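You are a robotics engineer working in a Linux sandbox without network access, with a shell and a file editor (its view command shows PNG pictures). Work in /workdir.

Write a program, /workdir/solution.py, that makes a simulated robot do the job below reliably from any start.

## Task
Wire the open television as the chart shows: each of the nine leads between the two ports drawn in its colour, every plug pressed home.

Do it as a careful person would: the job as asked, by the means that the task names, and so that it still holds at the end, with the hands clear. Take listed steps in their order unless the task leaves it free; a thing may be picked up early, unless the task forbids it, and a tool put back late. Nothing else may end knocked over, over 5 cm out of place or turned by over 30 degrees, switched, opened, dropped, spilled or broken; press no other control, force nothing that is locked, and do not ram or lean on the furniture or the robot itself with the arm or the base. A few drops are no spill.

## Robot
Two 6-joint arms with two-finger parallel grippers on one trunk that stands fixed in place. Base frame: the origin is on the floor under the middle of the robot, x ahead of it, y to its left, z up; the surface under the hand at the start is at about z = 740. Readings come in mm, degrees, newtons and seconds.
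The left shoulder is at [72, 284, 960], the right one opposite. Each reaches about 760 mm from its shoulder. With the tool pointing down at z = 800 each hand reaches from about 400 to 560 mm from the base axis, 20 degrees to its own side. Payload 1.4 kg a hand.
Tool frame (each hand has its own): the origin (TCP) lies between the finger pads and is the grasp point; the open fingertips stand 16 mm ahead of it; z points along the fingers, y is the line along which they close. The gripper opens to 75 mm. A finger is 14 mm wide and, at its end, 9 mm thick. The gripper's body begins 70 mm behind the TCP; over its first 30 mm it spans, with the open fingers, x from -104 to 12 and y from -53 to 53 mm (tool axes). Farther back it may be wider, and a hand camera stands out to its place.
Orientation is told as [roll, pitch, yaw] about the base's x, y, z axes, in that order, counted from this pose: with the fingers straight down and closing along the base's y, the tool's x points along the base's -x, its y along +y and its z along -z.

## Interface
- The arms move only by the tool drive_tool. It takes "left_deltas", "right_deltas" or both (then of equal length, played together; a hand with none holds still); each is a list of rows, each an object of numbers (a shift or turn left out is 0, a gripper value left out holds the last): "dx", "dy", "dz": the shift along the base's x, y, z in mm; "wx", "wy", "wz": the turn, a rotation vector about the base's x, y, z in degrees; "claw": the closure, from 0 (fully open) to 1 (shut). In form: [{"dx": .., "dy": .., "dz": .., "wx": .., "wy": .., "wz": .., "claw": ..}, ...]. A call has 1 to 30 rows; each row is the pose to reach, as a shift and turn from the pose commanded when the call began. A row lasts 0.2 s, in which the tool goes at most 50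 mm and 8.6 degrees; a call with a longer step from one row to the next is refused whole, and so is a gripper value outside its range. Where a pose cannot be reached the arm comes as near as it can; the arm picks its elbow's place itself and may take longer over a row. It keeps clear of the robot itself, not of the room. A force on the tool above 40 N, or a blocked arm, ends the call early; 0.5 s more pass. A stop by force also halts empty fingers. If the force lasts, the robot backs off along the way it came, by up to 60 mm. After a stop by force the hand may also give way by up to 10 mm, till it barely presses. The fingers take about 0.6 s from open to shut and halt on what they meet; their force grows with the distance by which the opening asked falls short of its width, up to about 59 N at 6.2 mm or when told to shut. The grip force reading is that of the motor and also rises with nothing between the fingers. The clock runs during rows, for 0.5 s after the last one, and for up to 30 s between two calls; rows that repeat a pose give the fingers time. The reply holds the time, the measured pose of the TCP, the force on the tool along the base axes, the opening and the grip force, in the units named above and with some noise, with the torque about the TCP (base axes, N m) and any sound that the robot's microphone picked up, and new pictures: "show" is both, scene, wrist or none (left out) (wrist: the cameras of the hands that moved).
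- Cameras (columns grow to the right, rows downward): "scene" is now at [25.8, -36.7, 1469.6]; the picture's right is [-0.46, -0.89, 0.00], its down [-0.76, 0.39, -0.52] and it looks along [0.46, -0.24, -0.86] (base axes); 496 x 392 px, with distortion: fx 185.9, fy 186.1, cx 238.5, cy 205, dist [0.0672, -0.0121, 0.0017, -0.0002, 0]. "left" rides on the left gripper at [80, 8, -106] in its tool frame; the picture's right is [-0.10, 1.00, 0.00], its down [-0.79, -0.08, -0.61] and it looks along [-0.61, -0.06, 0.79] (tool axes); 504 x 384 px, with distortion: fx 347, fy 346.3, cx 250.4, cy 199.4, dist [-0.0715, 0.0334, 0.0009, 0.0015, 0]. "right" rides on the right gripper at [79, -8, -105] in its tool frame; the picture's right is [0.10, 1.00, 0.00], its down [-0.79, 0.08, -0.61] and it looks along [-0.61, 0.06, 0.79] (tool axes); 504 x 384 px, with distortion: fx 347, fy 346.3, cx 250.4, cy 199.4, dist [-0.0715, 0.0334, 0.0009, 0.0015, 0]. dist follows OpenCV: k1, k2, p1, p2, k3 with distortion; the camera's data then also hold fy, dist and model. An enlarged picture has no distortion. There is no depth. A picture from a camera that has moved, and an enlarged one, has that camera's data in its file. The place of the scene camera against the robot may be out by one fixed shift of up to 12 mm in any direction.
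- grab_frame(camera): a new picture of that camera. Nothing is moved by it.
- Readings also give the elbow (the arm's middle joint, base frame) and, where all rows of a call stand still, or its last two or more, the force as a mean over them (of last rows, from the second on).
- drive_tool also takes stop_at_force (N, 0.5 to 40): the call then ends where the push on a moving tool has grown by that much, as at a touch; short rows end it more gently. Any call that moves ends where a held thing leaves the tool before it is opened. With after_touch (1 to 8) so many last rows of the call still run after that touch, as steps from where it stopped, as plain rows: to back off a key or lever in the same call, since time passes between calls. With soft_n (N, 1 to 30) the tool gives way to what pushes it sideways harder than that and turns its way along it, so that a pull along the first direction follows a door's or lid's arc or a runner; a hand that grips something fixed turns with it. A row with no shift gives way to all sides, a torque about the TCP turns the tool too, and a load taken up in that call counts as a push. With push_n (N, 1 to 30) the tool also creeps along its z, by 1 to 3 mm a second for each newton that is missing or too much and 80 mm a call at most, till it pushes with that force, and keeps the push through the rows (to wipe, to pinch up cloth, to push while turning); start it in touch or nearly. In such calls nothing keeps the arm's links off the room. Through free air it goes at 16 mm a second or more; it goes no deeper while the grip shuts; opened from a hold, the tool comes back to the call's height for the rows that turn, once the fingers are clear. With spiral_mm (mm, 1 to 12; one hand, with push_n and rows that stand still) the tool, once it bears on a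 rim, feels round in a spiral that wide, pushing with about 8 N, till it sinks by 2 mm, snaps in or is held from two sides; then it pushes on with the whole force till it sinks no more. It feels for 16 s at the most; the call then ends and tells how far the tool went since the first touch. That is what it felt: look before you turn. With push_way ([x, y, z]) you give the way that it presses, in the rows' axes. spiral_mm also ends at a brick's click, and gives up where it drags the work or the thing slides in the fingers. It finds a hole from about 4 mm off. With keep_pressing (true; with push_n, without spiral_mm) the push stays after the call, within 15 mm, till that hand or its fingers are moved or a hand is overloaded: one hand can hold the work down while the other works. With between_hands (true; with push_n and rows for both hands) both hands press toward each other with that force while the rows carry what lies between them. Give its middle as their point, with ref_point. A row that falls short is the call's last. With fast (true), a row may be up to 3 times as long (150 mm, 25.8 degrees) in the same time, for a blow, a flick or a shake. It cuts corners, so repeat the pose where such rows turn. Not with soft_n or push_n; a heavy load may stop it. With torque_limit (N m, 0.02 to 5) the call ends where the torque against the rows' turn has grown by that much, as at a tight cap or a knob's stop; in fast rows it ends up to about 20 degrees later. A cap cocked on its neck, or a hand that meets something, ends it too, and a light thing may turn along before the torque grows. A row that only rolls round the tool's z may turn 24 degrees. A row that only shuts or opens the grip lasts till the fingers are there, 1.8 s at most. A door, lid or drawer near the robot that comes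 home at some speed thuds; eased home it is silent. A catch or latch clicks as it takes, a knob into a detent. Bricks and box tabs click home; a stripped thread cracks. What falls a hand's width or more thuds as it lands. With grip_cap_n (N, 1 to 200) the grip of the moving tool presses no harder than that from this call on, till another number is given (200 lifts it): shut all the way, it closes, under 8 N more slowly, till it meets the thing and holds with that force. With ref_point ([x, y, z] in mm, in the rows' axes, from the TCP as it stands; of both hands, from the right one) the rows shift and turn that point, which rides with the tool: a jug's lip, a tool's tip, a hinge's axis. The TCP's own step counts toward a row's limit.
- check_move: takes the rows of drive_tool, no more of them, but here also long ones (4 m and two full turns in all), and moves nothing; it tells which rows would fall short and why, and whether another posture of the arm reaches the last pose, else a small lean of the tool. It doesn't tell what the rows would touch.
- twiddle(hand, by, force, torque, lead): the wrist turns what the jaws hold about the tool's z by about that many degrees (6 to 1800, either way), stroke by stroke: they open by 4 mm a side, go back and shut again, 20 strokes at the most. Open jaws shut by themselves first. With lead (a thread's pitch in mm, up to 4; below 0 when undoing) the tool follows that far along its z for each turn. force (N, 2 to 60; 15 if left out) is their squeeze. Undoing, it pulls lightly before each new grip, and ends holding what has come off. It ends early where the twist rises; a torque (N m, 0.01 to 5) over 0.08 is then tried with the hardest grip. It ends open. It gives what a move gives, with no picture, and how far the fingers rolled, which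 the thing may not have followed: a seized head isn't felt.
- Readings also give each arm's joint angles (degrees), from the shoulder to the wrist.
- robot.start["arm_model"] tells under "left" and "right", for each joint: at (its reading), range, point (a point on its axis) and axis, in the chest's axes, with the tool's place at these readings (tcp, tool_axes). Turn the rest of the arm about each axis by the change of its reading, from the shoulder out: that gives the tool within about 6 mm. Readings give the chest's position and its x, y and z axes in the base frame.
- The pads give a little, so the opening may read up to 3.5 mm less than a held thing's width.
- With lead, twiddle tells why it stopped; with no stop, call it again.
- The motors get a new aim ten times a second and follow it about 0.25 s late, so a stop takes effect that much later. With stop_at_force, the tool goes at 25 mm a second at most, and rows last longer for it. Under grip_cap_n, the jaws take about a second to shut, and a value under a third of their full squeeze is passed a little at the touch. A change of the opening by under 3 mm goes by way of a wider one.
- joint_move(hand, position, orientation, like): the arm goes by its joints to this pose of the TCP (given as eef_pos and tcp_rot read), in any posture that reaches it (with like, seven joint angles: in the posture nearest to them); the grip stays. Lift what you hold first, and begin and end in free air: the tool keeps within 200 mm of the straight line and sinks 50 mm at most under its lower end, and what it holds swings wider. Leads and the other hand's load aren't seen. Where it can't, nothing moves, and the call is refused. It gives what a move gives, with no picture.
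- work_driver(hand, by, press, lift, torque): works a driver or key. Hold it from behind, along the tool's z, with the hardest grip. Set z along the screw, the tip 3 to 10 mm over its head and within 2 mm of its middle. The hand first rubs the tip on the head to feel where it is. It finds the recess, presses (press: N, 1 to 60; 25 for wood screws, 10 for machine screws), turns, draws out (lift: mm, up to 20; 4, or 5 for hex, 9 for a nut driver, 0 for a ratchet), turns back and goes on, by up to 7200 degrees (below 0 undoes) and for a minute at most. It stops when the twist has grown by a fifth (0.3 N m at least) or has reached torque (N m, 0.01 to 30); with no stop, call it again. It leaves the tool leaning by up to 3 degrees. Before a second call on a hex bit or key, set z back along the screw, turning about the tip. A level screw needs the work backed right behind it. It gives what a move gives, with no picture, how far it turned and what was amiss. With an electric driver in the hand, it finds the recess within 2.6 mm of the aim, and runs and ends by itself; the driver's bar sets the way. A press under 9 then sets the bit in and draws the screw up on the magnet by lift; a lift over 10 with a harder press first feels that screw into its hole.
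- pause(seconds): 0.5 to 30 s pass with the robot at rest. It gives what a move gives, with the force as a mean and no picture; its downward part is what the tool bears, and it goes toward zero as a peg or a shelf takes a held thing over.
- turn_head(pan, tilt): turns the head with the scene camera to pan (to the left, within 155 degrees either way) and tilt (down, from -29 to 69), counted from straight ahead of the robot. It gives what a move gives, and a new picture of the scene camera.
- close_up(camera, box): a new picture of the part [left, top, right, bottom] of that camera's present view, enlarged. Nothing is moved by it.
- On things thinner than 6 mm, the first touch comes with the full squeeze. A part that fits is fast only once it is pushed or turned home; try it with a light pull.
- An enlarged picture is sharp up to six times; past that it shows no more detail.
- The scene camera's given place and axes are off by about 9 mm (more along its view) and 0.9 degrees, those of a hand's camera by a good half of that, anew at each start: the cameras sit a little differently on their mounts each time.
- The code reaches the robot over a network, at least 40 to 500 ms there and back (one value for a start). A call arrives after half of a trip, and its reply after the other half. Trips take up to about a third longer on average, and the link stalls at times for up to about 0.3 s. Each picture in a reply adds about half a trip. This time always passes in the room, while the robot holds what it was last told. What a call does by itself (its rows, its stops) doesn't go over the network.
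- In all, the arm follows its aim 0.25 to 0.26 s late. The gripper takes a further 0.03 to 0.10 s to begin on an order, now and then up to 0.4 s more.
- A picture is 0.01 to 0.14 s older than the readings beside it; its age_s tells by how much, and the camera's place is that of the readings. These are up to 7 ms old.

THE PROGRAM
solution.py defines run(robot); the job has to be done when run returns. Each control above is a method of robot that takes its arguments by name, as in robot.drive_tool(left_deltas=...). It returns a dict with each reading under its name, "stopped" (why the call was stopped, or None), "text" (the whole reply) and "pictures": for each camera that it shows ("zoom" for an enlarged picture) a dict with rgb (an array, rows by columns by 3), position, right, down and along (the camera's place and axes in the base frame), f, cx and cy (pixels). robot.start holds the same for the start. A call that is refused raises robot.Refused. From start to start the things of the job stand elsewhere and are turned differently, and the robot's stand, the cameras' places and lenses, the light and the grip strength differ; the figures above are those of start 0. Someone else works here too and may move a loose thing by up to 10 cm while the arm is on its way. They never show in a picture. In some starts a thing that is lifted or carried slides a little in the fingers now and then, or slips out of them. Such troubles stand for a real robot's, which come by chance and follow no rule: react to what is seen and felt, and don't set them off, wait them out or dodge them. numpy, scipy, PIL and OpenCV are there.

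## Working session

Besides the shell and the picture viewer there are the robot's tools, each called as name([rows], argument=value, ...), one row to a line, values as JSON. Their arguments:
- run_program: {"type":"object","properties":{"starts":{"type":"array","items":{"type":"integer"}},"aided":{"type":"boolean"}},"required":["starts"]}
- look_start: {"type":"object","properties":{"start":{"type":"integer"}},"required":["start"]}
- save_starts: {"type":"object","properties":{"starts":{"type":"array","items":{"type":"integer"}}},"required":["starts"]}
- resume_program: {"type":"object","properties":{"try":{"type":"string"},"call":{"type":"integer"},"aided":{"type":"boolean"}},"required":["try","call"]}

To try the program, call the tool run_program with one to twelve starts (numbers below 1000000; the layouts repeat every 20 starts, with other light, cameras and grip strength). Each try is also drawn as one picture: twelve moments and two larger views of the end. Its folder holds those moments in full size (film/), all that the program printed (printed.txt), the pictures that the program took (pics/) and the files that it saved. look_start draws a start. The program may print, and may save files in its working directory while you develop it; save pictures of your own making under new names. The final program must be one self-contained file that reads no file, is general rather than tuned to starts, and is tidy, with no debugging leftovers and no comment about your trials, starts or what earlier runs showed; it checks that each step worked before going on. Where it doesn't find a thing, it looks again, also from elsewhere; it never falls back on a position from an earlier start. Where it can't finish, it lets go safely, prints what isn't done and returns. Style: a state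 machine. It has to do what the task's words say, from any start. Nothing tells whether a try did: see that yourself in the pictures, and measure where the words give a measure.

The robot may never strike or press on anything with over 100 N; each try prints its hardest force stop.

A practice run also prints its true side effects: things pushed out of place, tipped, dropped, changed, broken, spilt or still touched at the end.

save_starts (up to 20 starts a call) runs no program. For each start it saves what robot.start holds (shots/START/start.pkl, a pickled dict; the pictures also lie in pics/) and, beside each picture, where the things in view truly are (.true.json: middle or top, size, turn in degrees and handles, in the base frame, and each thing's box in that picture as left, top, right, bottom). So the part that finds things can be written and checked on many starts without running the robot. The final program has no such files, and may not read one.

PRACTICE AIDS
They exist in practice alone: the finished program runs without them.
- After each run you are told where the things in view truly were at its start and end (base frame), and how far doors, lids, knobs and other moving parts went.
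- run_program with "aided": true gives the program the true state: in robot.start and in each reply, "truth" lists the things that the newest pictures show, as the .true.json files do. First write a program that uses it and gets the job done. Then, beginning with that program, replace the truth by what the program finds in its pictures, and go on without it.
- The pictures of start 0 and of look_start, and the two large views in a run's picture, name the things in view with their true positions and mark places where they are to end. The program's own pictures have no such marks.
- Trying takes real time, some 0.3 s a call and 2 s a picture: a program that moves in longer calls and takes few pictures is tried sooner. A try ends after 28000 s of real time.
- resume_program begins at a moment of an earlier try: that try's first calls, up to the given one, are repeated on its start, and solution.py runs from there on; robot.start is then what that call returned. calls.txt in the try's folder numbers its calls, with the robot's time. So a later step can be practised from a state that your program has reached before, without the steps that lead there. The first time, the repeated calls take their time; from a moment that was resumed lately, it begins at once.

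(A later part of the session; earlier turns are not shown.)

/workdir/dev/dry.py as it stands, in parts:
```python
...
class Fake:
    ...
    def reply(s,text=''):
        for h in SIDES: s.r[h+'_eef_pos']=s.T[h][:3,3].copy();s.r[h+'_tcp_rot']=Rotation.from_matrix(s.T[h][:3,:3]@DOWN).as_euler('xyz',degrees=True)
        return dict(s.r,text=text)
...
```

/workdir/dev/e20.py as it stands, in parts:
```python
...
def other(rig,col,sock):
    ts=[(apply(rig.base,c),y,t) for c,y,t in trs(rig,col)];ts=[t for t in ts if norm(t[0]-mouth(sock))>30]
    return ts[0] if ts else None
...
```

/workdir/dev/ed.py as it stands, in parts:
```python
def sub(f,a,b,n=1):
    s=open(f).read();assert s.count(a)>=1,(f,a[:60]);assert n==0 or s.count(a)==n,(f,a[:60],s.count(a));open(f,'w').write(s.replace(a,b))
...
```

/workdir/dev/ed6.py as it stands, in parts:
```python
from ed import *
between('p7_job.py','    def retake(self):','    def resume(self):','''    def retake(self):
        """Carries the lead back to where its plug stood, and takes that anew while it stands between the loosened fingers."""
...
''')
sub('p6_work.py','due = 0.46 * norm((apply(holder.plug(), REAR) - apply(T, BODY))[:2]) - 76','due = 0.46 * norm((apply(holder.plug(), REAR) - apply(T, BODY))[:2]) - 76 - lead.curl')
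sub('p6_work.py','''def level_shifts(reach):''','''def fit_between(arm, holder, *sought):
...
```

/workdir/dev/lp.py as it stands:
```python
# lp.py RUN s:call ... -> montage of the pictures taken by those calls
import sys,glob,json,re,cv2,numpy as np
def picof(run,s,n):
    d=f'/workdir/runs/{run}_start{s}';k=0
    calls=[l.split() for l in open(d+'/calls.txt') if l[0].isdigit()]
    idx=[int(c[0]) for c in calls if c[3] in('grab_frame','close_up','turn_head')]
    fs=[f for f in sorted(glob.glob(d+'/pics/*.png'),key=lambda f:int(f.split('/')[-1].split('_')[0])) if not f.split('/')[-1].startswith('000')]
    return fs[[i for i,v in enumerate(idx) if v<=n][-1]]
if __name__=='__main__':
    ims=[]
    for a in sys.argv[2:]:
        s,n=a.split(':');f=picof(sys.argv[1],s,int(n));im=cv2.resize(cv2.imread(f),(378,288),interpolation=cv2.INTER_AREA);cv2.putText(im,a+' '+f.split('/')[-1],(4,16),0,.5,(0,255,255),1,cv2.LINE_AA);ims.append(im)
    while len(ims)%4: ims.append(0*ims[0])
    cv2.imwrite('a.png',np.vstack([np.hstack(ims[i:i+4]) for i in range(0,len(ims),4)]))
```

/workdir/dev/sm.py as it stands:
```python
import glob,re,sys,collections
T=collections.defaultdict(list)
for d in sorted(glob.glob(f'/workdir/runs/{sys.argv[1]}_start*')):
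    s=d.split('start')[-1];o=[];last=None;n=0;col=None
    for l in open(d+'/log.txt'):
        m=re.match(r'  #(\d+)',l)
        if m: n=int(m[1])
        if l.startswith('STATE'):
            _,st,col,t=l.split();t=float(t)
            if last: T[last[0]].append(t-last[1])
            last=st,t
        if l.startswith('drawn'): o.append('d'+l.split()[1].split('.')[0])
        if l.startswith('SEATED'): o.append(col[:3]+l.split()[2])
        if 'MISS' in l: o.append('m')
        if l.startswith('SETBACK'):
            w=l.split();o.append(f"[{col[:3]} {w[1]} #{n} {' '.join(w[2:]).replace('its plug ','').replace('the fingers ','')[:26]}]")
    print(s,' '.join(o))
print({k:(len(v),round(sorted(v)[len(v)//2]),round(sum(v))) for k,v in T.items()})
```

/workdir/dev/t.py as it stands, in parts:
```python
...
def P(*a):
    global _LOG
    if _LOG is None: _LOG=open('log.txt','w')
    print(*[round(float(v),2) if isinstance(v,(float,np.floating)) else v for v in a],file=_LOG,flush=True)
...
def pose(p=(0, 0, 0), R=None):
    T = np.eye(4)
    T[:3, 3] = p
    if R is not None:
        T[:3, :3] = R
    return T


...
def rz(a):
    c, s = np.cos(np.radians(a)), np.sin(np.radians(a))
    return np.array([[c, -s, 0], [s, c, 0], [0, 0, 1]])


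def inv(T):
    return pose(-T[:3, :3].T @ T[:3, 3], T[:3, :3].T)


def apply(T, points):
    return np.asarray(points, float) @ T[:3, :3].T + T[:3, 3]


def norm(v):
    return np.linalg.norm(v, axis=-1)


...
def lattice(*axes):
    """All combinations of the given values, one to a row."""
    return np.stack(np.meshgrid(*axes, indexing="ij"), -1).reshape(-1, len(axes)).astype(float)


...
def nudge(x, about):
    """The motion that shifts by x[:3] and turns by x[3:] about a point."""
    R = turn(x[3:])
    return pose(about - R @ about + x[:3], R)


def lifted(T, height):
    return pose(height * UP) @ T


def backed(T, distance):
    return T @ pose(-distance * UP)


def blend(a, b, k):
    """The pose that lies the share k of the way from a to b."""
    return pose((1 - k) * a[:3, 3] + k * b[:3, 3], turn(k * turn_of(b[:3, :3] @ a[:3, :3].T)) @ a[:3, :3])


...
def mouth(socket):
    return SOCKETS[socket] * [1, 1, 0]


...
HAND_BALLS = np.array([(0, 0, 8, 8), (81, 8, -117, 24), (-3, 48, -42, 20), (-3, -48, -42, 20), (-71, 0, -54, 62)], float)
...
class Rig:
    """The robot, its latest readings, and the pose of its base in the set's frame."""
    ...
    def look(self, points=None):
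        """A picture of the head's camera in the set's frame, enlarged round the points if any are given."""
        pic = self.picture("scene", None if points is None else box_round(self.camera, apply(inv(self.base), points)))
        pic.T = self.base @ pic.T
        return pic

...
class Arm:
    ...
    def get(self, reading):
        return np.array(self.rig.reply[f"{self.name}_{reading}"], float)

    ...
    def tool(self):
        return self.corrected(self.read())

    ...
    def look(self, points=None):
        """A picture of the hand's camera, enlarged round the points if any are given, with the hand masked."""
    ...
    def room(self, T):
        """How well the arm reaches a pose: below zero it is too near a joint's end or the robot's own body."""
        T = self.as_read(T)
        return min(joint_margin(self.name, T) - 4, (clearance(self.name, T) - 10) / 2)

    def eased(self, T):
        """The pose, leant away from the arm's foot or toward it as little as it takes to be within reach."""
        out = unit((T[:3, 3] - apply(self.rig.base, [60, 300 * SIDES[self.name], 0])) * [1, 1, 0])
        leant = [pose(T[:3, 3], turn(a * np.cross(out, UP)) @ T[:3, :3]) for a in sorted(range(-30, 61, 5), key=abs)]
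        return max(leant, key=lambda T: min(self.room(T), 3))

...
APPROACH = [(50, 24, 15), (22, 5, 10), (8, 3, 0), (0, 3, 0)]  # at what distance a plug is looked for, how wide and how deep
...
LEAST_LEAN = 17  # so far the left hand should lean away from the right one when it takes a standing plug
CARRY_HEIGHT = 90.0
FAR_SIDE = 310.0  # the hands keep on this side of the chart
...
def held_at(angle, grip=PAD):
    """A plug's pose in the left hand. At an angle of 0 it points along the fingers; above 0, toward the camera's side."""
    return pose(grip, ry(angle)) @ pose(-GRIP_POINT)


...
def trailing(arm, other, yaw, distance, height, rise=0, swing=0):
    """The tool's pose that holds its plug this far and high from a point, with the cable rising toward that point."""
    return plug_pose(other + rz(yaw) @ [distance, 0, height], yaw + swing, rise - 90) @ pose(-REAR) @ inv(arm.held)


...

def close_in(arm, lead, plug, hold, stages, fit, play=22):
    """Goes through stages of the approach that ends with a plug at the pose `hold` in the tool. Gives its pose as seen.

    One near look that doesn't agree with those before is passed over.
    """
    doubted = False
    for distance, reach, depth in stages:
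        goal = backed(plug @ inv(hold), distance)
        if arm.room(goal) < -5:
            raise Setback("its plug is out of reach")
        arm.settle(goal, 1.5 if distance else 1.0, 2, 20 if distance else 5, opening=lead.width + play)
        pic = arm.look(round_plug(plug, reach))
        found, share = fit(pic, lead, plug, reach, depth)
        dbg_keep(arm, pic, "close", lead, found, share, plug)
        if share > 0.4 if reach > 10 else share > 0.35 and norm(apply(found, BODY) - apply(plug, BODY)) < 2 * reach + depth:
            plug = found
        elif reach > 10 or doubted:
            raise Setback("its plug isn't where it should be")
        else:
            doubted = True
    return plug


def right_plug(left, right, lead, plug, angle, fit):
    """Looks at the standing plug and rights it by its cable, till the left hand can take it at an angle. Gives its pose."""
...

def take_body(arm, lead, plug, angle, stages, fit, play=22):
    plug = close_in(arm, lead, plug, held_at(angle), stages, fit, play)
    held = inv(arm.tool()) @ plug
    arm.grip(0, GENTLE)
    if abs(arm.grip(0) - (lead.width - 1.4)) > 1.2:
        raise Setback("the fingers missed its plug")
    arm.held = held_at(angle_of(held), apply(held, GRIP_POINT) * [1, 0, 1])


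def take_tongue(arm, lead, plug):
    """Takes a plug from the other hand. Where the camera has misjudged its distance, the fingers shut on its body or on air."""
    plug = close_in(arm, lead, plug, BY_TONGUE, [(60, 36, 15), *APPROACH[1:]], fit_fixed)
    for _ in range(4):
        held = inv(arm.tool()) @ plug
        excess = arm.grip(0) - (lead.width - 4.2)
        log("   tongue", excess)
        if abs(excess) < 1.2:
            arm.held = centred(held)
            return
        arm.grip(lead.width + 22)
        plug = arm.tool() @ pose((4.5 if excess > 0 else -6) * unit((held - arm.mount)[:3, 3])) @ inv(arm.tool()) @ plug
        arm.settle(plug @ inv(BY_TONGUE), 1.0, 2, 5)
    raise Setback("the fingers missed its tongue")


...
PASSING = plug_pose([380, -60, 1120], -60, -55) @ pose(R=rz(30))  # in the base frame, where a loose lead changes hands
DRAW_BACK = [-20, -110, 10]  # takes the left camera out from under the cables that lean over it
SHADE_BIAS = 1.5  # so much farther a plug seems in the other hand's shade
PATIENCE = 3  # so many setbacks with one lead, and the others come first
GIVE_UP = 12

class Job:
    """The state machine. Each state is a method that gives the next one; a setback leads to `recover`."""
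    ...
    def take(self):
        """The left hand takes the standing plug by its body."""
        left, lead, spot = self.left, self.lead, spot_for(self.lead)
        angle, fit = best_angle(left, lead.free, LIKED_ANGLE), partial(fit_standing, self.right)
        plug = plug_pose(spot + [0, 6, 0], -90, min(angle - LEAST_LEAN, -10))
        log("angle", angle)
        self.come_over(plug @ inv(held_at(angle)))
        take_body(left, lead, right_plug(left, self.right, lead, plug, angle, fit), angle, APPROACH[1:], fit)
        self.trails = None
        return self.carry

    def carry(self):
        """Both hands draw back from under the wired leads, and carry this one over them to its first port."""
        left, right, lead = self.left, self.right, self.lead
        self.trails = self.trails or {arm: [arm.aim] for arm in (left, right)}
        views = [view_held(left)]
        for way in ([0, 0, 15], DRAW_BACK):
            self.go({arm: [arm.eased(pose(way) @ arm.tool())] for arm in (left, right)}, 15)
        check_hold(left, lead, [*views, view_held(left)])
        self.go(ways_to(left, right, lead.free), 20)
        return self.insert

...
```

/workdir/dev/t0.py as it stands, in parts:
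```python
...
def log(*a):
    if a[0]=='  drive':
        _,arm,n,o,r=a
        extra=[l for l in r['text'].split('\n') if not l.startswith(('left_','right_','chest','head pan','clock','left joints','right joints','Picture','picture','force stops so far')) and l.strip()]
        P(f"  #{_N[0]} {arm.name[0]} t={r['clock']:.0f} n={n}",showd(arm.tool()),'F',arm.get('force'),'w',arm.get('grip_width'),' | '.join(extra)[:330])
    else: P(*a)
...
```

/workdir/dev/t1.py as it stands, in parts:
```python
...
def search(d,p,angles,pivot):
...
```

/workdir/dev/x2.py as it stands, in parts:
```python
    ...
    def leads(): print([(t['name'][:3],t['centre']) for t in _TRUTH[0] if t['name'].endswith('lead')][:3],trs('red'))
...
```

run_program(starts=[219,73,209,211,213,217,200,202,204,207,212,218], aided=true)

```text
start 219: the program ran to its end; ended at 404 s after 177 calls; force stops 0; side effects: sk blower is still touched; picture: runs/064_start219/film.png
truly, at the start (base frame, mm): yellow lead middle [338.0, -115.0, 746.0]; yellow plug middle [225.0, -115.0, 748.0], turned -90.0 degrees; yellow plug middle [451.0, -115.0, 748.0], turned -90.0 degrees; blue lead middle [338.0, -150.0, 746.0]; blue plug middle [225.0, -150.0, 748.0], turned -90.0 degrees; blue plug middle [451.0, -150.0, 748.0], turned -90.0 degrees; brown lead middle [338.0, -185.0, 746.0]; brown plug middle [225.0, -185.0, 748.0], turned -90.0 degrees; brown plug middle [451.0, -185.0, 748.0], turned -90.0 degrees; green lead middle [338.0, -220.0, 746.0]; green plug middle [225.0, -220.0, 748.0], turned -90.0 degrees; green plug middle [451.0, -220.0, 748.0], turned -90.0 degrees; white lead middle [338.0, -255.0, 746.0]; white plug middle [225.0, -255.0, 748.0], turned -90.0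 degrees; white plug middle [451.0, -255.0, 748.0], turned -90.0 degrees; pink lead middle [338.0, -290.0, 746.0]
truly, at the end (base frame, mm): yellow lead middle [265.0, 107.0, 850.0]; yellow plug middle [303.0, 96.0, 792.0], turned -88.0 degrees; blue lead middle [338.0, -152.0, 746.0]; blue plug middle [225.0, -151.0, 748.0], turned -90.0 degrees; blue plug middle [451.0, -152.0, 748.0], turned -90.0 degrees; brown lead middle [337.0, -187.0, 746.0]; brown plug middle [224.0, -187.0, 748.0], turned -90.0 degrees; green lead middle [337.0, -222.0, 746.0]; green plug middle [224.0, -221.0, 748.0], turned -90.0 degrees; white lead middle [337.0, -257.0, 746.0]; white plug middle [224.0, -256.0, 748.0], turned -90.0 degrees; white plug middle [450.0, -257.0, 748.0], turned -90.0 degrees; pink lead middle [337.0, -292.0, 746.0]; pink plug middle [224.0, -291.0, 748.0], turned -90.0 degrees; pink plug middle [450.0, -291.0, 748.0], turned -89.0 degrees; purple lead middle [336.0, -327.0, 746.0]
time cap

start 73: the program ran to its end; ended at 404 s after 210 calls; force stops 0; side effects: sk blower tipped; sk blower was pushed out of place; tw orange b is still touched; picture: runs/064_start73/film.png
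truly, at the start (base frame, mm): yellow lead middle [340.0, -167.0, 746.0]; yellow plug middle [227.0, -167.0, 748.0], turned -90.0 degrees; yellow plug middle [453.0, -168.0, 748.0], turned -90.0 degrees; blue lead middle [340.0, -202.0, 746.0]; blue plug middle [227.0, -202.0, 748.0], turned -90.0 degrees; blue plug middle [453.0, -203.0, 748.0], turned -90.0 degrees; brown lead middle [340.0, -237.0, 746.0]; brown plug middle [227.0, -237.0, 748.0], turned -90.0 degrees; brown plug middle [453.0, -238.0, 748.0], turned -90.0 degrees; green lead middle [340.0, -272.0, 746.0]; green plug middle [227.0, -272.0, 748.0], turned -90.0 degrees; green plug middle [453.0, -273.0, 748.0], turned -90.0 degrees; white lead middle [340.0, -307.0, 746.0]; white plug middle [227.0, -307.0, 748.0], turned -90.0 degrees; white plug middle [453.0, -308.0, 748.0], turned -90.0 degrees; pink lead middle [340.0, -342.0, 746.0]
truly, at the end (base frame, mm): yellow lead middle [250.0, 104.0, 828.0]; yellow plug middle [216.0, 94.0, 792.0], turned -98.0 degrees; yellow plug middle [286.0, 56.0, 792.0], turned -98.0 degrees; blue lead middle [340.0, -202.0, 746.0]; blue plug middle [226.0, -202.0, 748.0], turned -90.0 degrees; blue plug middle [453.0, -202.0, 748.0], turned -90.0 degrees; brown lead middle [340.0, -237.0, 746.0]; brown plug middle [227.0, -237.0, 748.0], turned -90.0 degrees; brown plug middle [453.0, -237.0, 748.0], turned -90.0 degrees; green lead middle [340.0, -272.0, 746.0]; green plug middle [227.0, -272.0, 748.0], turned -90.0 degrees; green plug middle [453.0, -272.0, 748.0], turned -90.0 degrees; white lead middle [340.0, -307.0, 746.0]; white plug middle [227.0, -307.0, 748.0], turned -90.0 degrees; white plug middle [453.0, -307.0, 748.0], turned -90.0 degrees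; pink lead middle [340.0, -342.0, 746.0]
time cap

start 209: the program ran to its end; ended at 403 s after 210 calls; force stops 0; side effects: sk blower tipped; sk blower was pushed out of place; tw orange b is still touched; picture: runs/064_start209/film.png
truly, at the start (base frame, mm): yellow lead middle [338.0, -165.0, 746.0]; yellow plug middle [225.0, -165.0, 748.0], turned -90.0 degrees; yellow plug middle [451.0, -165.0, 748.0], turned -90.0 degrees; blue lead middle [338.0, -200.0, 746.0]; blue plug middle [225.0, -200.0, 748.0], turned -90.0 degrees; blue plug middle [451.0, -200.0, 748.0], turned -90.0 degrees; brown lead middle [338.0, -235.0, 746.0]; brown plug middle [225.0, -235.0, 748.0], turned -90.0 degrees; brown plug middle [451.0, -235.0, 748.0], turned -90.0 degrees; green lead middle [338.0, -270.0, 746.0]; green plug middle [225.0, -270.0, 748.0], turned -90.0 degrees; green plug middle [451.0, -270.0, 748.0], turned -90.0 degrees; white lead middle [338.0, -305.0, 746.0]; white plug middle [225.0, -305.0, 748.0], turned -90.0 degrees; white plug middle [451.0, -305.0, 748.0], turned -90.0 degrees; pink lead middle [338.0, -340.0, 746.0]
truly, at the end (base frame, mm): yellow lead middle [239.0, 66.0, 843.0]; yellow plug middle [201.0, 63.0, 792.0], turned -88.0 degrees; yellow plug middle [276.0, 37.0, 793.0], turned -89.0 degrees; blue lead middle [338.0, -201.0, 746.0]; blue plug middle [225.0, -201.0, 748.0], turned -90.0 degrees; blue plug middle [451.0, -200.0, 748.0], turned -90.0 degrees; brown lead middle [338.0, -236.0, 746.0]; brown plug middle [225.0, -236.0, 748.0], turned -90.0 degrees; brown plug middle [451.0, -235.0, 748.0], turned -90.0 degrees; green lead middle [338.0, -271.0, 746.0]; green plug middle [225.0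, -271.0, 748.0], turned -90.0 degrees; green plug middle [451.0, -270.0, 748.0], turned -90.0 degrees; white lead middle [337.0, -306.0, 746.0]; white plug middle [224.0, -306.0, 748.0], turned -90.0 degrees; white plug middle [450.0, -305.0, 748.0], turned -90.0 degrees; pink lead middle [337.0, -341.0, 746.0]
time cap

start 211: the program ran to its end; ended at 361 s after 193 calls; force stops 0; side effects: tw orange a is still touched; tw orange b is still touched; tw orange lead is still touched; picture: runs/064_start211/film.png
truly, at the start (base frame, mm): yellow lead middle [401.0, -225.0, 746.0]; yellow plug middle [289.0, -212.0, 748.0], turned -97.0 degrees; blue lead middle [397.0, -260.0, 746.0]; blue plug middle [284.0, -246.0, 748.0], turned -97.0 degrees; blue plug middle [509.0, -274.0, 748.0], turned -97.0 degrees; brown lead middle [392.0, -295.0, 746.0]; brown plug middle [280.0, -281.0, 748.0], turned -97.0 degrees; brown plug middle [505.0, -308.0, 748.0], turned -97.0 degrees; green lead middle [388.0, -329.0, 746.0]; green plug middle [276.0, -316.0, 748.0], turned -97.0 degrees; green plug middle [500.0, -343.0, 748.0], turned -97.0 degrees; white lead middle [384.0, -364.0, 746.0]; white plug middle [272.0, -351.0, 748.0], turned -97.0 degrees; white plug middle [496.0, -378.0, 748.0], turned -97.0 degrees; pink lead middle [380.0, -399.0, 746.0]; pink plug middle [268.0, -385.0, 748.0], turned -97.0 degrees
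truly, at the end (base frame, mm): yellow lead middle [305.0, -60.0, 814.0]; yellow plug middle [371.0, -2.0, 796.0], turned -84.0 degrees; blue lead middle [396.0, -260.0, 746.0]; blue plug middle [284.0, -246.0, 748.0], turned -97.0 degrees; blue plug middle [508.0, -274.0, 748.0], turned -97.0 degrees; brown lead middle [392.0, -294.0, 746.0]; brown plug middle [280.0, -281.0, 748.0], turned -97.0 degrees; brown plug middle [504.0, -308.0, 748.0], turned -97.0 degrees; green lead middle [388.0, -329.0, 746.0]; green plug middle [276.0, -315.0, 748.0], turned -97.0 degrees; green plug middle [500.0, -343.0, 748.0], turned -97.0 degrees; white lead middle [384.0, -364.0, 746.0]; white plug middle [272.0, -350.0, 748.0], turned -97.0 degrees; white plug middle [496.0, -377.0, 748.0], turned -97.0 degrees; pink lead middle [380.0, -398.0, 746.0]; pink plug middle [268.0, -385.0, 748.0], turned -97.0 degrees

start 213: the program ran to its end; ended at 403 s after 209 calls; force stops 0; side effects: sk blower tipped; sk swabs tipped; sk swabs was pushed out of place; sk blower was pushed out of place; tw orange b is still touched; picture: runs/064_start213/film.png
truly, at the start (base frame, mm): yellow lead middle [340.0, -167.0, 746.0]; yellow plug middle [227.0, -167.0, 748.0], turned -90.0 degrees; yellow plug middle [453.0, -167.0, 748.0], turned -90.0 degrees; blue lead middle [340.0, -202.0, 746.0]; blue plug middle [227.0, -202.0, 748.0], turned -90.0 degrees; blue plug middle [453.0, -202.0, 748.0], turned -90.0 degrees; brown lead middle [340.0, -237.0, 746.0]; brown plug middle [227.0, -237.0, 748.0], turned -90.0 degrees; brown plug middle [453.0, -237.0, 748.0], turned -90.0 degrees; green lead middle [340.0, -272.0, 746.0]; green plug middle [227.0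, -272.0, 748.0], turned -90.0 degrees; green plug middle [453.0, -272.0, 748.0], turned -90.0 degrees; white lead middle [340.0, -307.0, 746.0]; white plug middle [227.0, -307.0, 748.0], turned -90.0 degrees; white plug middle [453.0, -307.0, 748.0], turned -90.0 degrees; pink lead middle [340.0, -342.0, 746.0]
truly, at the end (base frame, mm): yellow lead middle [251.0, 78.0, 848.0]; blue lead middle [339.0, -195.0, 746.0]; blue plug middle [226.0, -199.0, 748.0], turned -88.0 degrees; blue plug middle [452.0, -195.0, 748.0], turned -91.0 degrees; brown lead middle [340.0, -230.0, 746.0]; brown plug middle [227.0, -234.0, 748.0], turned -88.0 degrees; brown plug middle [453.0, -230.0, 748.0], turned -91.0 degrees; green lead middle [342.0, -265.0, 746.0]; green plug middle [229.0, -269.0, 748.0], turned -88.0 degrees; green plug middle [455.0, -265.0, 748.0], turned -91.0 degrees; white lead middle [343.0, -300.0, 746.0]; white plug middle [230.0, -303.0, 748.0], turned -88.0 degrees; white plug middle [456.0, -300.0, 748.0], turned -91.0 degrees; pink lead middle [345.0, -336.0, 746.0]; pink plug middle [232.0, -338.0, 748.0], turned -88.0 degrees; pink plug middle [458.0, -337.0, 748.0], turned -92.0 degrees
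time cap

start 217: the program ran to its end; ended at 405 s after 208 calls; force stops 0; side effects: sk blower tipped; sk swabs tipped; sk blower was pushed out of place; sk swabs was pushed out of place; picture: runs/064_start217/film.png
truly, at the start (base frame, mm): yellow lead middle [334.0, -169.0, 746.0]; yellow plug middle [221.0, -174.0, 748.0], turned -87.0 degrees; yellow plug middle [447.0, -164.0, 748.0], turned -87.0 degrees; blue lead middle [336.0, -204.0, 746.0]; blue plug middle [223.0, -209.0, 748.0], turned -87.0 degrees; blue plug middle [449.0, -199.0, 748.0], turned -87.0 degrees; brown lead middle [337.0, -239.0, 746.0]; brown plug middle [224.0, -244.0, 748.0], turned -87.0 degrees; brown plug middle [450.0, -234.0, 748.0], turned -87.0 degrees; green lead middle [339.0, -274.0, 746.0]; green plug middle [226.0, -279.0, 748.0], turned -87.0 degrees; green plug middle [452.0, -269.0, 748.0], turned -87.0 degrees; white lead middle [340.0, -309.0, 746.0]; white plug middle [227.0, -314.0, 748.0], turned -87.0 degrees; white plug middle [453.0, -304.0, 748.0], turned -87.0 degrees; pink lead middle [342.0, -344.0, 746.0]
truly, at the end (base frame, mm): yellow lead middle [287.0, 67.0, 848.0]; yellow plug middle [322.0, 53.0, 792.0], turned -86.0 degrees; blue lead middle [318.0, -201.0, 746.0]; blue plug middle [205.0, -199.0, 748.0], turned -90.0 degrees; blue plug middle [431.0, -203.0, 748.0], turned -91.0 degrees; brown lead middle [313.0, -236.0, 746.0]; brown plug middle [200.0, -235.0, 748.0], turned -90.0 degrees; brown plug middle [426.0, -238.0, 748.0], turned -91.0 degrees; green lead middle [311.0, -270.0, 746.0]; green plug middle [198.0, -269.0, 748.0], turned -89.0 degrees; green plug middle [424.0, -273.0, 748.0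], turned -92.0 degrees; white lead middle [309.0, -305.0, 746.0]; white plug middle [196.0, -305.0, 748.0], turned -89.0 degrees; white plug middle [422.0, -307.0, 748.0], turned -92.0 degrees; pink lead middle [304.0, -339.0, 746.0]; pink plug middle [191.0, -338.0, 748.0], turned -89.0 degrees
time cap

start 200: the program ran to its end; ended at 401 s after 178 calls; force stops 0; side effects: sk blower tipped; sk blower was pushed out of place; tw tray is still touched; picture: runs/064_start200/film.png
truly, at the start (base frame, mm): yellow lead middle [388.0, -165.0, 746.0]; yellow plug middle [275.0, -165.0, 748.0], turned -90.0 degrees; yellow plug middle [501.0, -165.0, 748.0], turned -90.0 degrees; blue lead middle [388.0, -200.0, 746.0]; blue plug middle [275.0, -200.0, 748.0], turned -90.0 degrees; blue plug middle [501.0, -200.0, 748.0], turned -90.0 degrees; brown lead middle [388.0, -235.0, 746.0]; brown plug middle [275.0, -235.0, 748.0], turned -90.0 degrees; brown plug middle [501.0, -235.0, 748.0], turned -90.0 degrees; green lead middle [388.0, -270.0, 746.0]; green plug middle [275.0, -270.0, 748.0], turned -90.0 degrees; green plug middle [501.0, -270.0, 748.0], turned -90.0 degrees; white lead middle [388.0, -305.0, 746.0]; white plug middle [275.0, -305.0, 748.0], turned -90.0 degrees; white plug middle [501.0, -305.0, 748.0], turned -90.0 degrees; pink lead middle [388.0, -340.0, 746.0]
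truly, at the end (base frame, mm): yellow lead middle [289.0, 53.0, 846.0]; yellow plug middle [324.0, 33.0, 792.0], turned -89.0 degrees; blue lead middle [386.0, -199.0, 746.0]; blue plug middle [272.0, -199.0, 748.0], turned -90.0 degrees; blue plug middle [499.0, -199.0, 748.0], turned -90.0 degrees; brown lead middle [385.0, -234.0, 746.0]; brown plug middle [272.0, -234.0, 748.0], turned -90.0 degrees; brown plug middle [498.0, -234.0, 748.0], turned -90.0 degrees; green lead middle [386.0, -269.0, 746.0]; green plug middle [273.0, -269.0, 748.0], turned -90.0 degrees; white lead middle [385.0, -304.0, 746.0]; white plug middle [272.0, -304.0, 748.0], turned -90.0 degrees; white plug middle [498.0, -304.0, 748.0], turned -90.0 degrees; pink lead middle [385.0, -339.0, 746.0]; pink plug middle [272.0, -339.0, 748.0], turned -90.0 degrees; pink plug middle [498.0, -340.0, 748.0], turned -91.0 degrees
time cap

start 202: the program ran to its end; ended at 386 s after 211 calls; force stops 0; side effects: tw orange a is still touched; tw orange b is still touched; tw orange lead is still touched; picture: runs/064_start202/film.png
truly, at the start (base frame, mm): yellow lead middle [391.0, -218.0, 746.0]; yellow plug middle [278.0, -211.0, 748.0], turned -94.0 degrees; yellow plug middle [504.0, -226.0, 748.0], turned -94.0 degrees; blue lead middle [389.0, -253.0, 746.0]; blue plug middle [276.0, -246.0, 748.0], turned -94.0 degrees; blue plug middle [501.0, -261.0, 748.0], turned -94.0 degrees; brown lead middle [386.0, -288.0, 746.0]; brown plug middle [274.0, -280.0, 748.0], turned -94.0 degrees; brown plug middle [499.0, -296.0, 748.0], turned -94.0 degrees; green lead middle [384.0, -323.0, 746.0]; green plug middle [271.0, -315.0, 748.0], turned -94.0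 degrees; green plug middle [497.0, -331.0, 748.0], turned -94.0 degrees; white lead middle [382.0, -358.0, 746.0]; white plug middle [269.0, -350.0, 748.0], turned -94.0 degrees; white plug middle [494.0, -366.0, 748.0], turned -94.0 degrees; pink lead middle [379.0, -393.0, 746.0]
truly, at the end (base frame, mm): yellow lead middle [296.0, -27.0, 823.0]; yellow plug middle [293.0, 53.0, 794.0], turned -85.0 degrees; yellow plug middle [279.0, -111.0, 773.0], turned 158.0 degrees; blue lead middle [391.0, -256.0, 746.0]; blue plug middle [278.0, -249.0, 748.0], turned -95.0 degrees; blue plug middle [503.0, -260.0, 748.0], turned -91.0 degrees; brown lead middle [388.0, -292.0, 746.0]; brown plug middle [275.0, -284.0, 748.0], turned -95.0 degrees; brown plug middle [501.0, -295.0, 748.0], turned -91.0 degrees; green lead middle [385.0, -327.0, 746.0]; green plug middle [272.0, -319.0, 748.0], turned -95.0 degrees; green plug middle [498.0, -330.0, 748.0], turned -91.0 degrees; white lead middle [382.0, -362.0, 746.0]; white plug middle [269.0, -354.0, 748.0], turned -95.0 degrees; white plug middle [495.0, -366.0, 748.0], turned -92.0 degrees; pink lead middle [379.0, -397.0, 746.0]

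start 204: the program ran to its end; ended at 403 s after 209 calls; force stops 0; side effects: tw yellow b is still touched; picture: runs/064_start204/film.png
truly, at the start (base frame, mm): yellow lead middle [350.0, -215.0, 746.0]; yellow plug middle [237.0, -212.0, 748.0], turned -92.0 degrees; yellow plug middle [463.0, -218.0, 748.0], turned -92.0 degrees; blue lead middle [349.0, -250.0, 746.0]; blue plug middle [236.0, -247.0, 748.0], turned -92.0 degrees; blue plug middle [462.0, -253.0, 748.0], turned -92.0 degrees; brown lead middle [348.0, -285.0, 746.0]; brown plug middle [235.0, -282.0, 748.0], turned -92.0 degrees; brown plug middle [461.0, -288.0, 748.0], turned -92.0 degrees; green lead middle [347.0, -320.0, 746.0]; green plug middle [234.0, -317.0, 748.0], turned -92.0 degrees; green plug middle [460.0, -323.0, 748.0], turned -92.0 degrees; white lead middle [346.0, -355.0, 746.0]; white plug middle [233.0, -352.0, 748.0], turned -92.0 degrees; white plug middle [459.0, -358.0, 748.0], turned -92.0 degrees; pink lead middle [345.0, -390.0, 746.0]
truly, at the end (base frame, mm): yellow lead middle [245.0, 5.0, 878.0]; yellow plug middle [227.0, 36.0, 792.0], turned -89.0 degrees; yellow plug middle [257.0, -73.0, 894.0], turned -163.0 degrees; blue lead middle [349.0, -248.0, 746.0]; blue plug middle [236.0, -246.0, 748.0], turned -91.0 degrees; blue plug middle [462.0, -252.0, 748.0], turned -92.0 degrees; brown lead middle [348.0, -283.0, 746.0]; brown plug middle [236.0, -281.0, 748.0], turned -91.0 degrees; brown plug middle [461.0, -287.0, 748.0], turned -92.0 degrees; green lead middle [348.0, -318.0, 746.0]; green plug middle [235.0, -316.0, 748.0], turned -91.0 degrees; green plug middle [461.0, -322.0, 748.0], turned -92.0 degrees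; white lead middle [347.0, -353.0, 746.0]; white plug middle [234.0, -351.0, 748.0], turned -91.0 degrees; white plug middle [460.0, -357.0, 748.0], turned -92.0 degrees; pink lead middle [346.0, -388.0, 746.0]
time cap

start 207: the program ran to its end; ended at 401 s after 201 calls; force stops 0; side effects: sk blower tipped; sk blower was pushed out of place; tw orange a is still touched; tw orange b is still touched; tw yellow lead is still touched; tw orange lead is still touched; picture: runs/064_start207/film.png
truly, at the start (base frame, mm): yellow lead middle [346.0, -215.0, 746.0]; yellow plug middle [233.0, -213.0, 748.0], turned -91.0 degrees; yellow plug middle [459.0, -218.0, 748.0], turned -91.0 degrees; blue lead middle [345.0, -250.0, 746.0]; blue plug middle [232.0, -248.0, 748.0], turned -91.0 degrees; blue plug middle [458.0, -253.0, 748.0], turned -91.0 degrees; brown lead middle [344.0, -285.0, 746.0]; brown plug middle [231.0, -283.0, 748.0], turned -91.0 degrees; brown plug middle [457.0, -288.0, 748.0], turned -91.0 degrees; green lead middle [343.0, -320.0, 746.0]; green plug middle [231.0, -318.0, 748.0], turned -91.0 degrees; green plug middle [456.0, -323.0, 748.0], turned -91.0 degrees; white lead middle [343.0, -355.0, 746.0]; white plug middle [230.0, -353.0, 748.0], turned -91.0 degrees; white plug middle [456.0, -358.0, 748.0], turned -91.0 degrees; pink lead middle [342.0, -390.0, 746.0]
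truly, at the end (base frame, mm): yellow lead middle [275.0, 14.0, 846.0]; blue lead middle [345.0, -251.0, 746.0]; blue plug middle [232.0, -248.0, 748.0], turned -91.0 degrees; blue plug middle [458.0, -253.0, 748.0], turned -91.0 degrees; brown lead middle [344.0, -286.0, 746.0]; brown plug middle [231.0, -283.0, 748.0], turned -91.0 degrees; brown plug middle [457.0, -288.0, 748.0], turned -91.0 degrees; green lead middle [343.0, -321.0, 746.0]; green plug middle [230.0, -318.0, 748.0], turned -91.0 degrees; green plug middle [456.0, -323.0, 748.0], turned -91.0 degrees; white lead middle [342.0, -356.0, 746.0]; white plug middle [230.0, -353.0, 748.0], turned -91.0 degrees; pink lead middle [342.0, -391.0, 746.0]; pink plug middle [229.0, -388.0, 748.0], turned -91.0 degrees; purple lead middle [341.0, -426.0, 746.0]; purple plug middle [228.0, -423.0, 748.0], turned -91.0 degrees
time cap

start 212: the program ran to its end; ended at 409 s after 184 calls; force stops 0; side effects: sk blower tipped; sk swabs tipped; sk blower was pushed out of place; sk swabs was pushed out of place; picture: runs/064_start212/film.png
truly, at the start (base frame, mm): yellow lead middle [393.0, -123.0, 746.0]; yellow plug middle [281.0, -117.0, 748.0], turned -93.0 degrees; yellow plug middle [506.0, -130.0, 748.0], turned -93.0 degrees; blue lead middle [391.0, -158.0, 746.0]; blue plug middle [278.0, -151.0, 748.0], turned -93.0 degrees; blue plug middle [504.0, -165.0, 748.0], turned -93.0 degrees; brown lead middle [389.0, -193.0, 746.0]; brown plug middle [276.0, -186.0, 748.0], turned -93.0 degrees; brown plug middle [502.0, -200.0, 748.0], turned -93.0 degrees; green lead middle [387.0, -228.0, 746.0]; green plug middle [274.0, -221.0, 748.0], turned -93.0 degrees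; green plug middle [500.0, -235.0, 748.0], turned -93.0 degrees; white lead middle [385.0, -263.0, 746.0]; white plug middle [272.0, -256.0, 748.0], turned -93.0 degrees; white plug middle [498.0, -270.0, 748.0], turned -93.0 degrees; pink lead middle [383.0, -298.0, 746.0]
truly, at the end (base frame, mm): yellow lead middle [313.0, 120.0, 841.0]; yellow plug middle [276.0, 113.0, 792.0], turned -89.0 degrees; yellow plug middle [351.0, 87.0, 793.0], turned -89.0 degrees; blue lead middle [391.0, -158.0, 746.0]; blue plug middle [278.0, -151.0, 748.0], turned -93.0 degrees; blue plug middle [504.0, -165.0, 748.0], turned -93.0 degrees; brown lead middle [389.0, -193.0, 746.0]; brown plug middle [276.0, -186.0, 748.0], turned -93.0 degrees; brown plug middle [502.0, -200.0, 748.0], turned -93.0 degrees; green lead middle [387.0, -228.0, 746.0]; green plug middle [274.0, -221.0, 748.0], turned -93.0 degrees; green plug middle [500.0, -235.0, 748.0], turned -93.0 degrees; white lead middle [385.0, -263.0, 746.0]; white plug middle [272.0, -256.0, 748.0], turned -93.0 degrees; white plug middle [498.0, -270.0, 748.0], turned -93.0 degrees; pink lead middle [383.0, -298.0, 746.0]
time cap

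start 218: the program ran to its end; ended at 402 s after 189 calls; force stops 0; side effects: sk swabs tipped; sk swabs was pushed out of place; tw orange b is still touched; picture: runs/064_start218/film.png
truly, at the start (base frame, mm): yellow lead middle [347.0, -130.0, 746.0]; yellow plug middle [235.0, -123.0, 748.0], turned -94.0 degrees; yellow plug middle [460.0, -138.0, 748.0], turned -94.0 degrees; blue lead middle [345.0, -165.0, 746.0]; blue plug middle [232.0, -157.0, 748.0], turned -94.0 degrees; blue plug middle [458.0, -173.0, 748.0], turned -94.0 degrees; brown lead middle [343.0, -200.0, 746.0]; brown plug middle [230.0, -192.0, 748.0], turned -94.0 degrees; brown plug middle [455.0, -208.0, 748.0], turned -94.0 degrees; green lead middle [340.0, -235.0, 746.0]; green plug middle [227.0, -227.0, 748.0], turned -94.0 degrees; green plug middle [453.0, -243.0, 748.0], turned -94.0 degrees; white lead middle [338.0, -270.0, 746.0]; white plug middle [225.0, -262.0, 748.0], turned -94.0 degrees; white plug middle [451.0, -277.0, 748.0], turned -94.0 degrees; pink lead middle [335.0, -305.0, 746.0]
truly, at the end (base frame, mm): yellow lead middle [277.0, 116.0, 848.0]; yellow plug middle [236.0, 127.0, 792.0], turned -86.0 degrees; yellow plug middle [312.0, 104.0, 792.0], turned -86.0 degrees; blue lead middle [344.0, -164.0, 746.0]; blue plug middle [232.0, -157.0, 748.0], turned -94.0 degrees; blue plug middle [457.0, -171.0, 748.0], turned -94.0 degrees; brown lead middle [342.0, -199.0, 746.0]; brown plug middle [229.0, -192.0, 748.0], turned -94.0 degrees; brown plug middle [455.0, -206.0, 748.0], turned -94.0 degrees; green lead middle [340.0, -234.0, 746.0]; green plug middle [227.0, -227.0, 748.0], turned -94.0 degrees; green plug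 middle [453.0, -241.0, 748.0], turned -94.0 degrees; white lead middle [338.0, -269.0, 746.0]; white plug middle [225.0, -261.0, 748.0], turned -94.0 degrees; white plug middle [450.0, -276.0, 748.0], turned -94.0 degrees; pink lead middle [336.0, -304.0, 746.0]
time cap
```

```bash
cd /workdir/dev; python sm.py 064 | cut -c1-260; for s in 211 202 207; do echo == $s; grep -E "provoke|snap [a-z]|pop" ../runs/064_start$s/log.txt | tr -s ' ' | cut -c1-170; done; python - <<'E'
import re,cv2,numpy as np
from lp import picof
ims=[]
for s in (211,202,207):
    row=[]
    for l in open(f'/workdir/runs/064_start{s}/log.txt'):
        if l.startswith('  snap'):
            n=int(l.split()[2]);im=cv2.resize(cv2.imread(picof('064',s,n)),(378,298));cv2.putText(im,f'{s} {l.split()[1]}',(4,16),0,.5,(0,255,255),1);row.append(im)
    if row: ims.append(np.hstack((row+[0*row[0]]*5)[:5]))
cv2.imwrite('a.png',np.vstack(ims))
E
```

```text
200 d0 m yel1 yel5 [ora pick #157 missed its tongue]
202 d0 yel1 yel5 [ora pick #142 missed its tongue]
204 d0 yel1 m m m m m m [yel insert #192 didn't go in]
207 d0 yel1 yel5 [ora pick #142 missed its tongue]
209 d0 m yel1 m yel5 [ora pick #168 missed its tongue]
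211 d0 [yel pick #18 isn't where it was seen] yel1 yel5
212 d0 yel1 yel5 [ora pick #139 missed its tongue] [ora pick #163 missed its tongue]
213 d0 yel1 yel5 [ora pick #136 missed its tongue] [ora pick #160 missed its tongue]
217 d0 yel1 yel5 [ora pick #136 missed its tongue] [ora pick #160 missed its tongue] [ora find #164 it isn't to be seen] [ora pick #198 isn't where it was seen]
218 d0 m yel1 yel5 [ora pick #145 a move was stopped (stoppe]
219 d0 [yel pick #28 a move was stopped (stoppe] m m yel1 yel5
73 d0 m yel1 m yel5 [ora pick #168 missed its tongue]
{'survey': (12, 11, 127), 'check_reach': (12, 0, 0), 'draw_tray': (12, 3, 40), 'choose': (39, 6, 373), 'find': (38, 2, 127), 'pick': (34, 38, 1253), 'stand': (19, 22, 416), 'take': (15, 34, 525), 'carry': (12, 11, 131), 'insert': (24, 32, 1009), 'hand_over': (
== 211
 provoke 1
 snap grip 184 cam [42.4 63.7 61.1] F [-0.2 0.6 -0.2] {'snap': 2}
 snap go 186 cam [41.9 65.9 71.1] F [ 2.8 -1.3 -1.3] {'snap': 2}
 snap half 188 cam [33. 12.5 70.7] F [-3. 7.6 -2.1] {'snap': 2}
 #189 l t=355 n=4 [ 44.9 -168.8 38.6 -20.8 -27. -74.7] F [-2.2 4.5 0.2] w 12.9 heard: pop
 #189 r t=355 n=4 [ 55.5 -349.9 102.3 19.6 20.6 -87.1] F [-2.5 2.1 0.1] w 9.5 heard: pop
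 snap go 190 cam [ 23.8 -46.7 87. ] F [-2.2 4.5 0.2] {'snap': 2, 'pop': 1}
 snap go 193 cam [-16. -27.3 118.8] F [ 4.9 -7. -0.2] {'snap': 2, 'pop': 1}
== 202
 provoke 9
 snap grip 202 cam [48.7 64.6 47.3] F [0. 0.3 0.6] {'snap': 2}
 snap go 204 cam [47.4 66.6 57.7] F [-0.1 0.1 -1.1] {'snap': 2}
 snap half 206 cam [37.1 10.5 61.4] F [-4.7 5. -0.2] {'snap': 2}
 #207 l t=381 n=4 [ 42.8 -164.1 24. -25.7 -27.1 -73.7] F [-2.4 2.7 0.1] w 12.8 heard: pop
 #207 r t=381 n=4 [ 57.4 -347.7 100.2 20.4 21.3 -89.2] F [-2.4 2.7 -0.8] w 9.6 heard: pop
 snap go 208 cam [ 24.8 -38.9 65.3] F [-2.4 2.7 0.1] {'snap': 2, 'pop': 1}
 snap go 211 cam [ -8.7 -30. 136.6] F [ 0. -2. 1.6] {'snap': 2, 'pop': 1}
== 207
 provoke 6
```

View /workdir/dev/a.png

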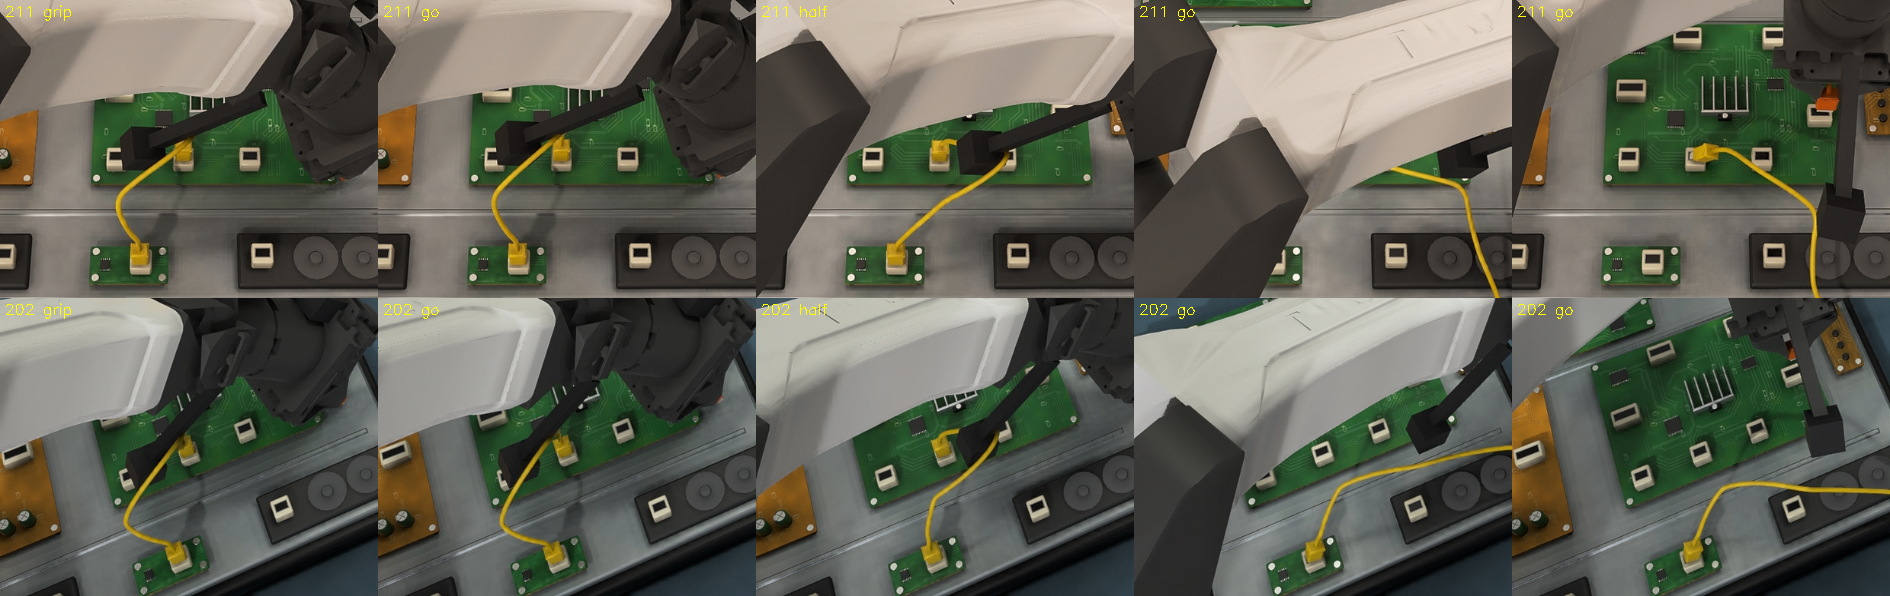

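```bash
cd /workdir/dev; python - <<'E'
from ed import *
sub('p7_job.py','DRAW_BACK = [-20, -110, 10]  # takes the left camera out from under the cables that lean over it\n','')
sub('p7_job.py','GIVE_UP = 12','GIVE_UP = 9')
sub('p7_job.py','''        """Both hands draw back from under the wired leads, and carry this one over them to its first port."""''','''        """Both hands lift the lead out from among the wired ones, and carry it over them to its first port."""''')
sub('p7_job.py','''        for way in ([0, 0, 15], DRAW_BACK):
            self.go({arm: [arm.eased(pose(way) @ arm.tool())] for arm in (left, right)}, 15)
''','''        self.go({left: [left.eased(way_out(left))], right: [right.eased(lifted(right.tool(), 20))]}, 10)
''')
sub('p7_job.py','''        take_body(left, lead, right_plug(left, self.right, lead, plug, angle, fit), angle, APPROACH[1:], fit)
''','''        plug = right_plug(left, self.right, lead, plug, angle, fit)
        camera = apply(plug @ inv(held_at(angle)), CAMERA)
        crowded = any(norm((mouth(socket) - camera)[:2]) < 55 for other in self.leads for socket in other.seated)
        take_body(left, lead, plug, angle, APPROACH[1:], fit, twist=MOST_TWIST * crowded)
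''')
sub('p6_work.py','''def close_in(arm, lead, plug, hold, stages, fit, play=22):''','''def grasp_of(plug, hold, twist):
    """The tool's pose that holds a plug like this, turned about it by `twist` at most so that the camera keeps out of a cable's loop."""
    def turned_by(angle):
        return plug @ inv(hold @ pose(R=rz(angle)))

    return turned_by(max(range(-twist, twist + 1), key=lambda angle: min(apply(turned_by(angle), CAMERA)[0], BESIDE_LOOP) - abs(angle) / 10))


def close_in(arm, lead, plug, hold, stages, fit, play=22, twist=0):''')
sub('p6_work.py','        goal = backed(plug @ inv(hold), distance)\n        if arm.room','        goal = backed(grasp_of(plug, hold, twist), distance)\n        if arm.room')
sub('p6_work.py','''def take_body(arm, lead, plug, angle, stages, fit, play=22):
    plug = close_in(arm, lead, plug, held_at(angle), stages, fit, play)''','''def take_body(arm, lead, plug, angle, stages, fit, play=22, twist=0):
    plug = close_in(arm, lead, plug, held_at(angle), stages, fit, play, twist)''')
sub('p6_work.py','''CARRY_HEIGHT = 90.0''','''CAMERA = HAND_BALLS[1, :3]
BESIDE_LOOP = 76.0  # from this x on, the left camera passes by the loop of the lead that is wired behind the spot
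MOST_TWIST = 12  # so far the fingers may turn a standing plug as they close
CARRY_HEIGHT = 90.0''')
sub('p6_work.py','''def take_tongue(''','''def way_out(arm):
    """The tool's pose that lifts a plug off its spot, and the camera out of any loop that it has dipped into."""
    return backed(arm.tool(), 55)


def take_tongue(''')
E
python - <<'E' > e43.py
import re
tab={}
for k,s in enumerate([219,73,209,211,213,217,200,202,204,207,212,218]):
    l=[l for l in open(f'/workdir/runs/064_start{s}/log.txt') if l.startswith('base')][0]
    v=[float(x) for x in re.search(r'\[([^\]]*)\]',l)[1].split()];tab[tuple(v[:3])]=[0,1,2,0,2,1,0,1,2,1,0,2][k]
print('TAB=',tab)
print('''TRAY_PULL=0.0;V=[0]
def ONLY(seed): return ['yellow','brown']
_dc=dbg_choose
def dbg_choose(job):
    _dc(job);b=inv(job.rig.base)[:3,3];V[0]=TAB[min(TAB,key=lambda k:norm(b-k))];P('VARIANT',V[0])
    br=[l for l in job.leads if l.colour=='brown'][0];job.leads.remove(br);job.leads.append(br);br.sockets=(8,11)
_ci=close_in;_NOW=[None]
def close_in(arm,lead,plug,hold,stages,fit,play=22,twist=0):
    if lead.colour=='brown' and arm.name=='left' and len(stages)>1 and V[0]<2:
        global grasp_of
        g=grasp_of
        grasp_of=lambda plug,hold,twist:min((plug@inv(hold@pose(R=rz(d))) for d in range(-17,18)),key=lambda T:abs(apply(T,CAMERA)[0]-44))
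        try: return _ci(arm,lead,plug,hold,stages,fit,play,twist)
        finally: grasp_of=g
    return _ci(arm,lead,plug,hold,stages,fit,play,twist)
_sp=stand_plug
def stand_plug(arm,lead):
    _NOW[0]=lead.colour;_sp(arm,lead)
_os=over_spot
def over_spot(arm,spot,distance,height,rise):
    if _NOW[0]=='brown' and V[0]==2: return max((trailing(arm,spot,yaw,distance,height,rise) for yaw in range(-82,-40,5)),key=lambda T:min(arm.room(T),2))
    return _os(arm,spot,distance,height,rise)
def way_out(arm):
    if V[0]==0: return backed(arm.tool(),55)
    return lifted(nudge(np.array([0,0,0,0,0,-10.]),arm.plug()[:3,3])@arm.tool(),50)
_ba=best_angle
def best_angle(arm,socket,liked): return 21 if socket==8 else _ba(arm,socket,liked)
_go=Job.go
def snap(job,tag):
    job.rig.look(lattice([-20,110],[-20,110],[0,110]));P('  snap',tag,_N[0],'cam',apply(job.left.tool(),[80,8,-106]),'F',job.left.get('force'),dict(job.rig.sounds))
def go(self,ways,pace):
    o=self.lead.colour=='brown'
    if o and pace==10:
        snap(self,'grip');_go(self,{a:[blend(a.tool(),w[0],0.55)] for a,w in ways.items()},pace);snap(self,'half')
    _go(self,ways,pace)
    if o: snap(self,'go')
    if o and pace==20: raise KeyboardInterrupt
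Job.go=go
_call2=Rig.call
def call2(self,control,**k):
    if self.reply['clock']>385: print('time cap');raise KeyboardInterrupt
    return _call2(self,control,**k)
Rig.call=call2
def run(robot):
    try: Job(robot).run()
    except KeyboardInterrupt: pass''')
E
grep -n "class Lead" -A16 p3_plug.py; grep -n "def nudge" -A5 p1_geom.py; ./mk.sh e43.py; cp ../solution.py t.py; timeout 100 python dry.py t.py 402 2>&1 | tail -5
```

```text
17:class Lead:
18-    """A lead and its two sockets, the nearer one first."""
19-
20-    def __init__(self, colour, sockets):
21-        self.colour, self.width = colour, SOCKETS[sockets[0], 2]
22-        self.sockets = sorted(sockets, key=lambda socket: SOCKETS[socket, :2] @ [1, -0.01])
23-        self.seated, self.setbacks = [], 0
24-        self.curl = 0.0  # by so many degrees a lasting bend of its cable tilts its standing plug
25-        self.sought = []  # the places at which a hand went for it
26-
27-    @property
28-    def free(self):
29-        """The socket to fill next."""
30-        return next(socket for socket in self.sockets if socket not in self.seated)
31-
32-
33-def chroma(log):
82:def nudge(x, about):
83-    """The motion that shifts by x[:3] and turns by x[3:] about a point."""
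84-    R = turn(x[3:])
85-    return pose(about - R @ about + x[:3], R)
86-
87-
    ~~~~~~~^^^^^^^^^^^^^^^^^^^^^^^^^^^^^^^^^^^^^
  File "t.py", line 2087, in go
    if o and pace==20: raise KeyboardInterrupt
                       ^^^^^^^^^^^^^^^^^^^^^^^
KeyboardInterrupt
```

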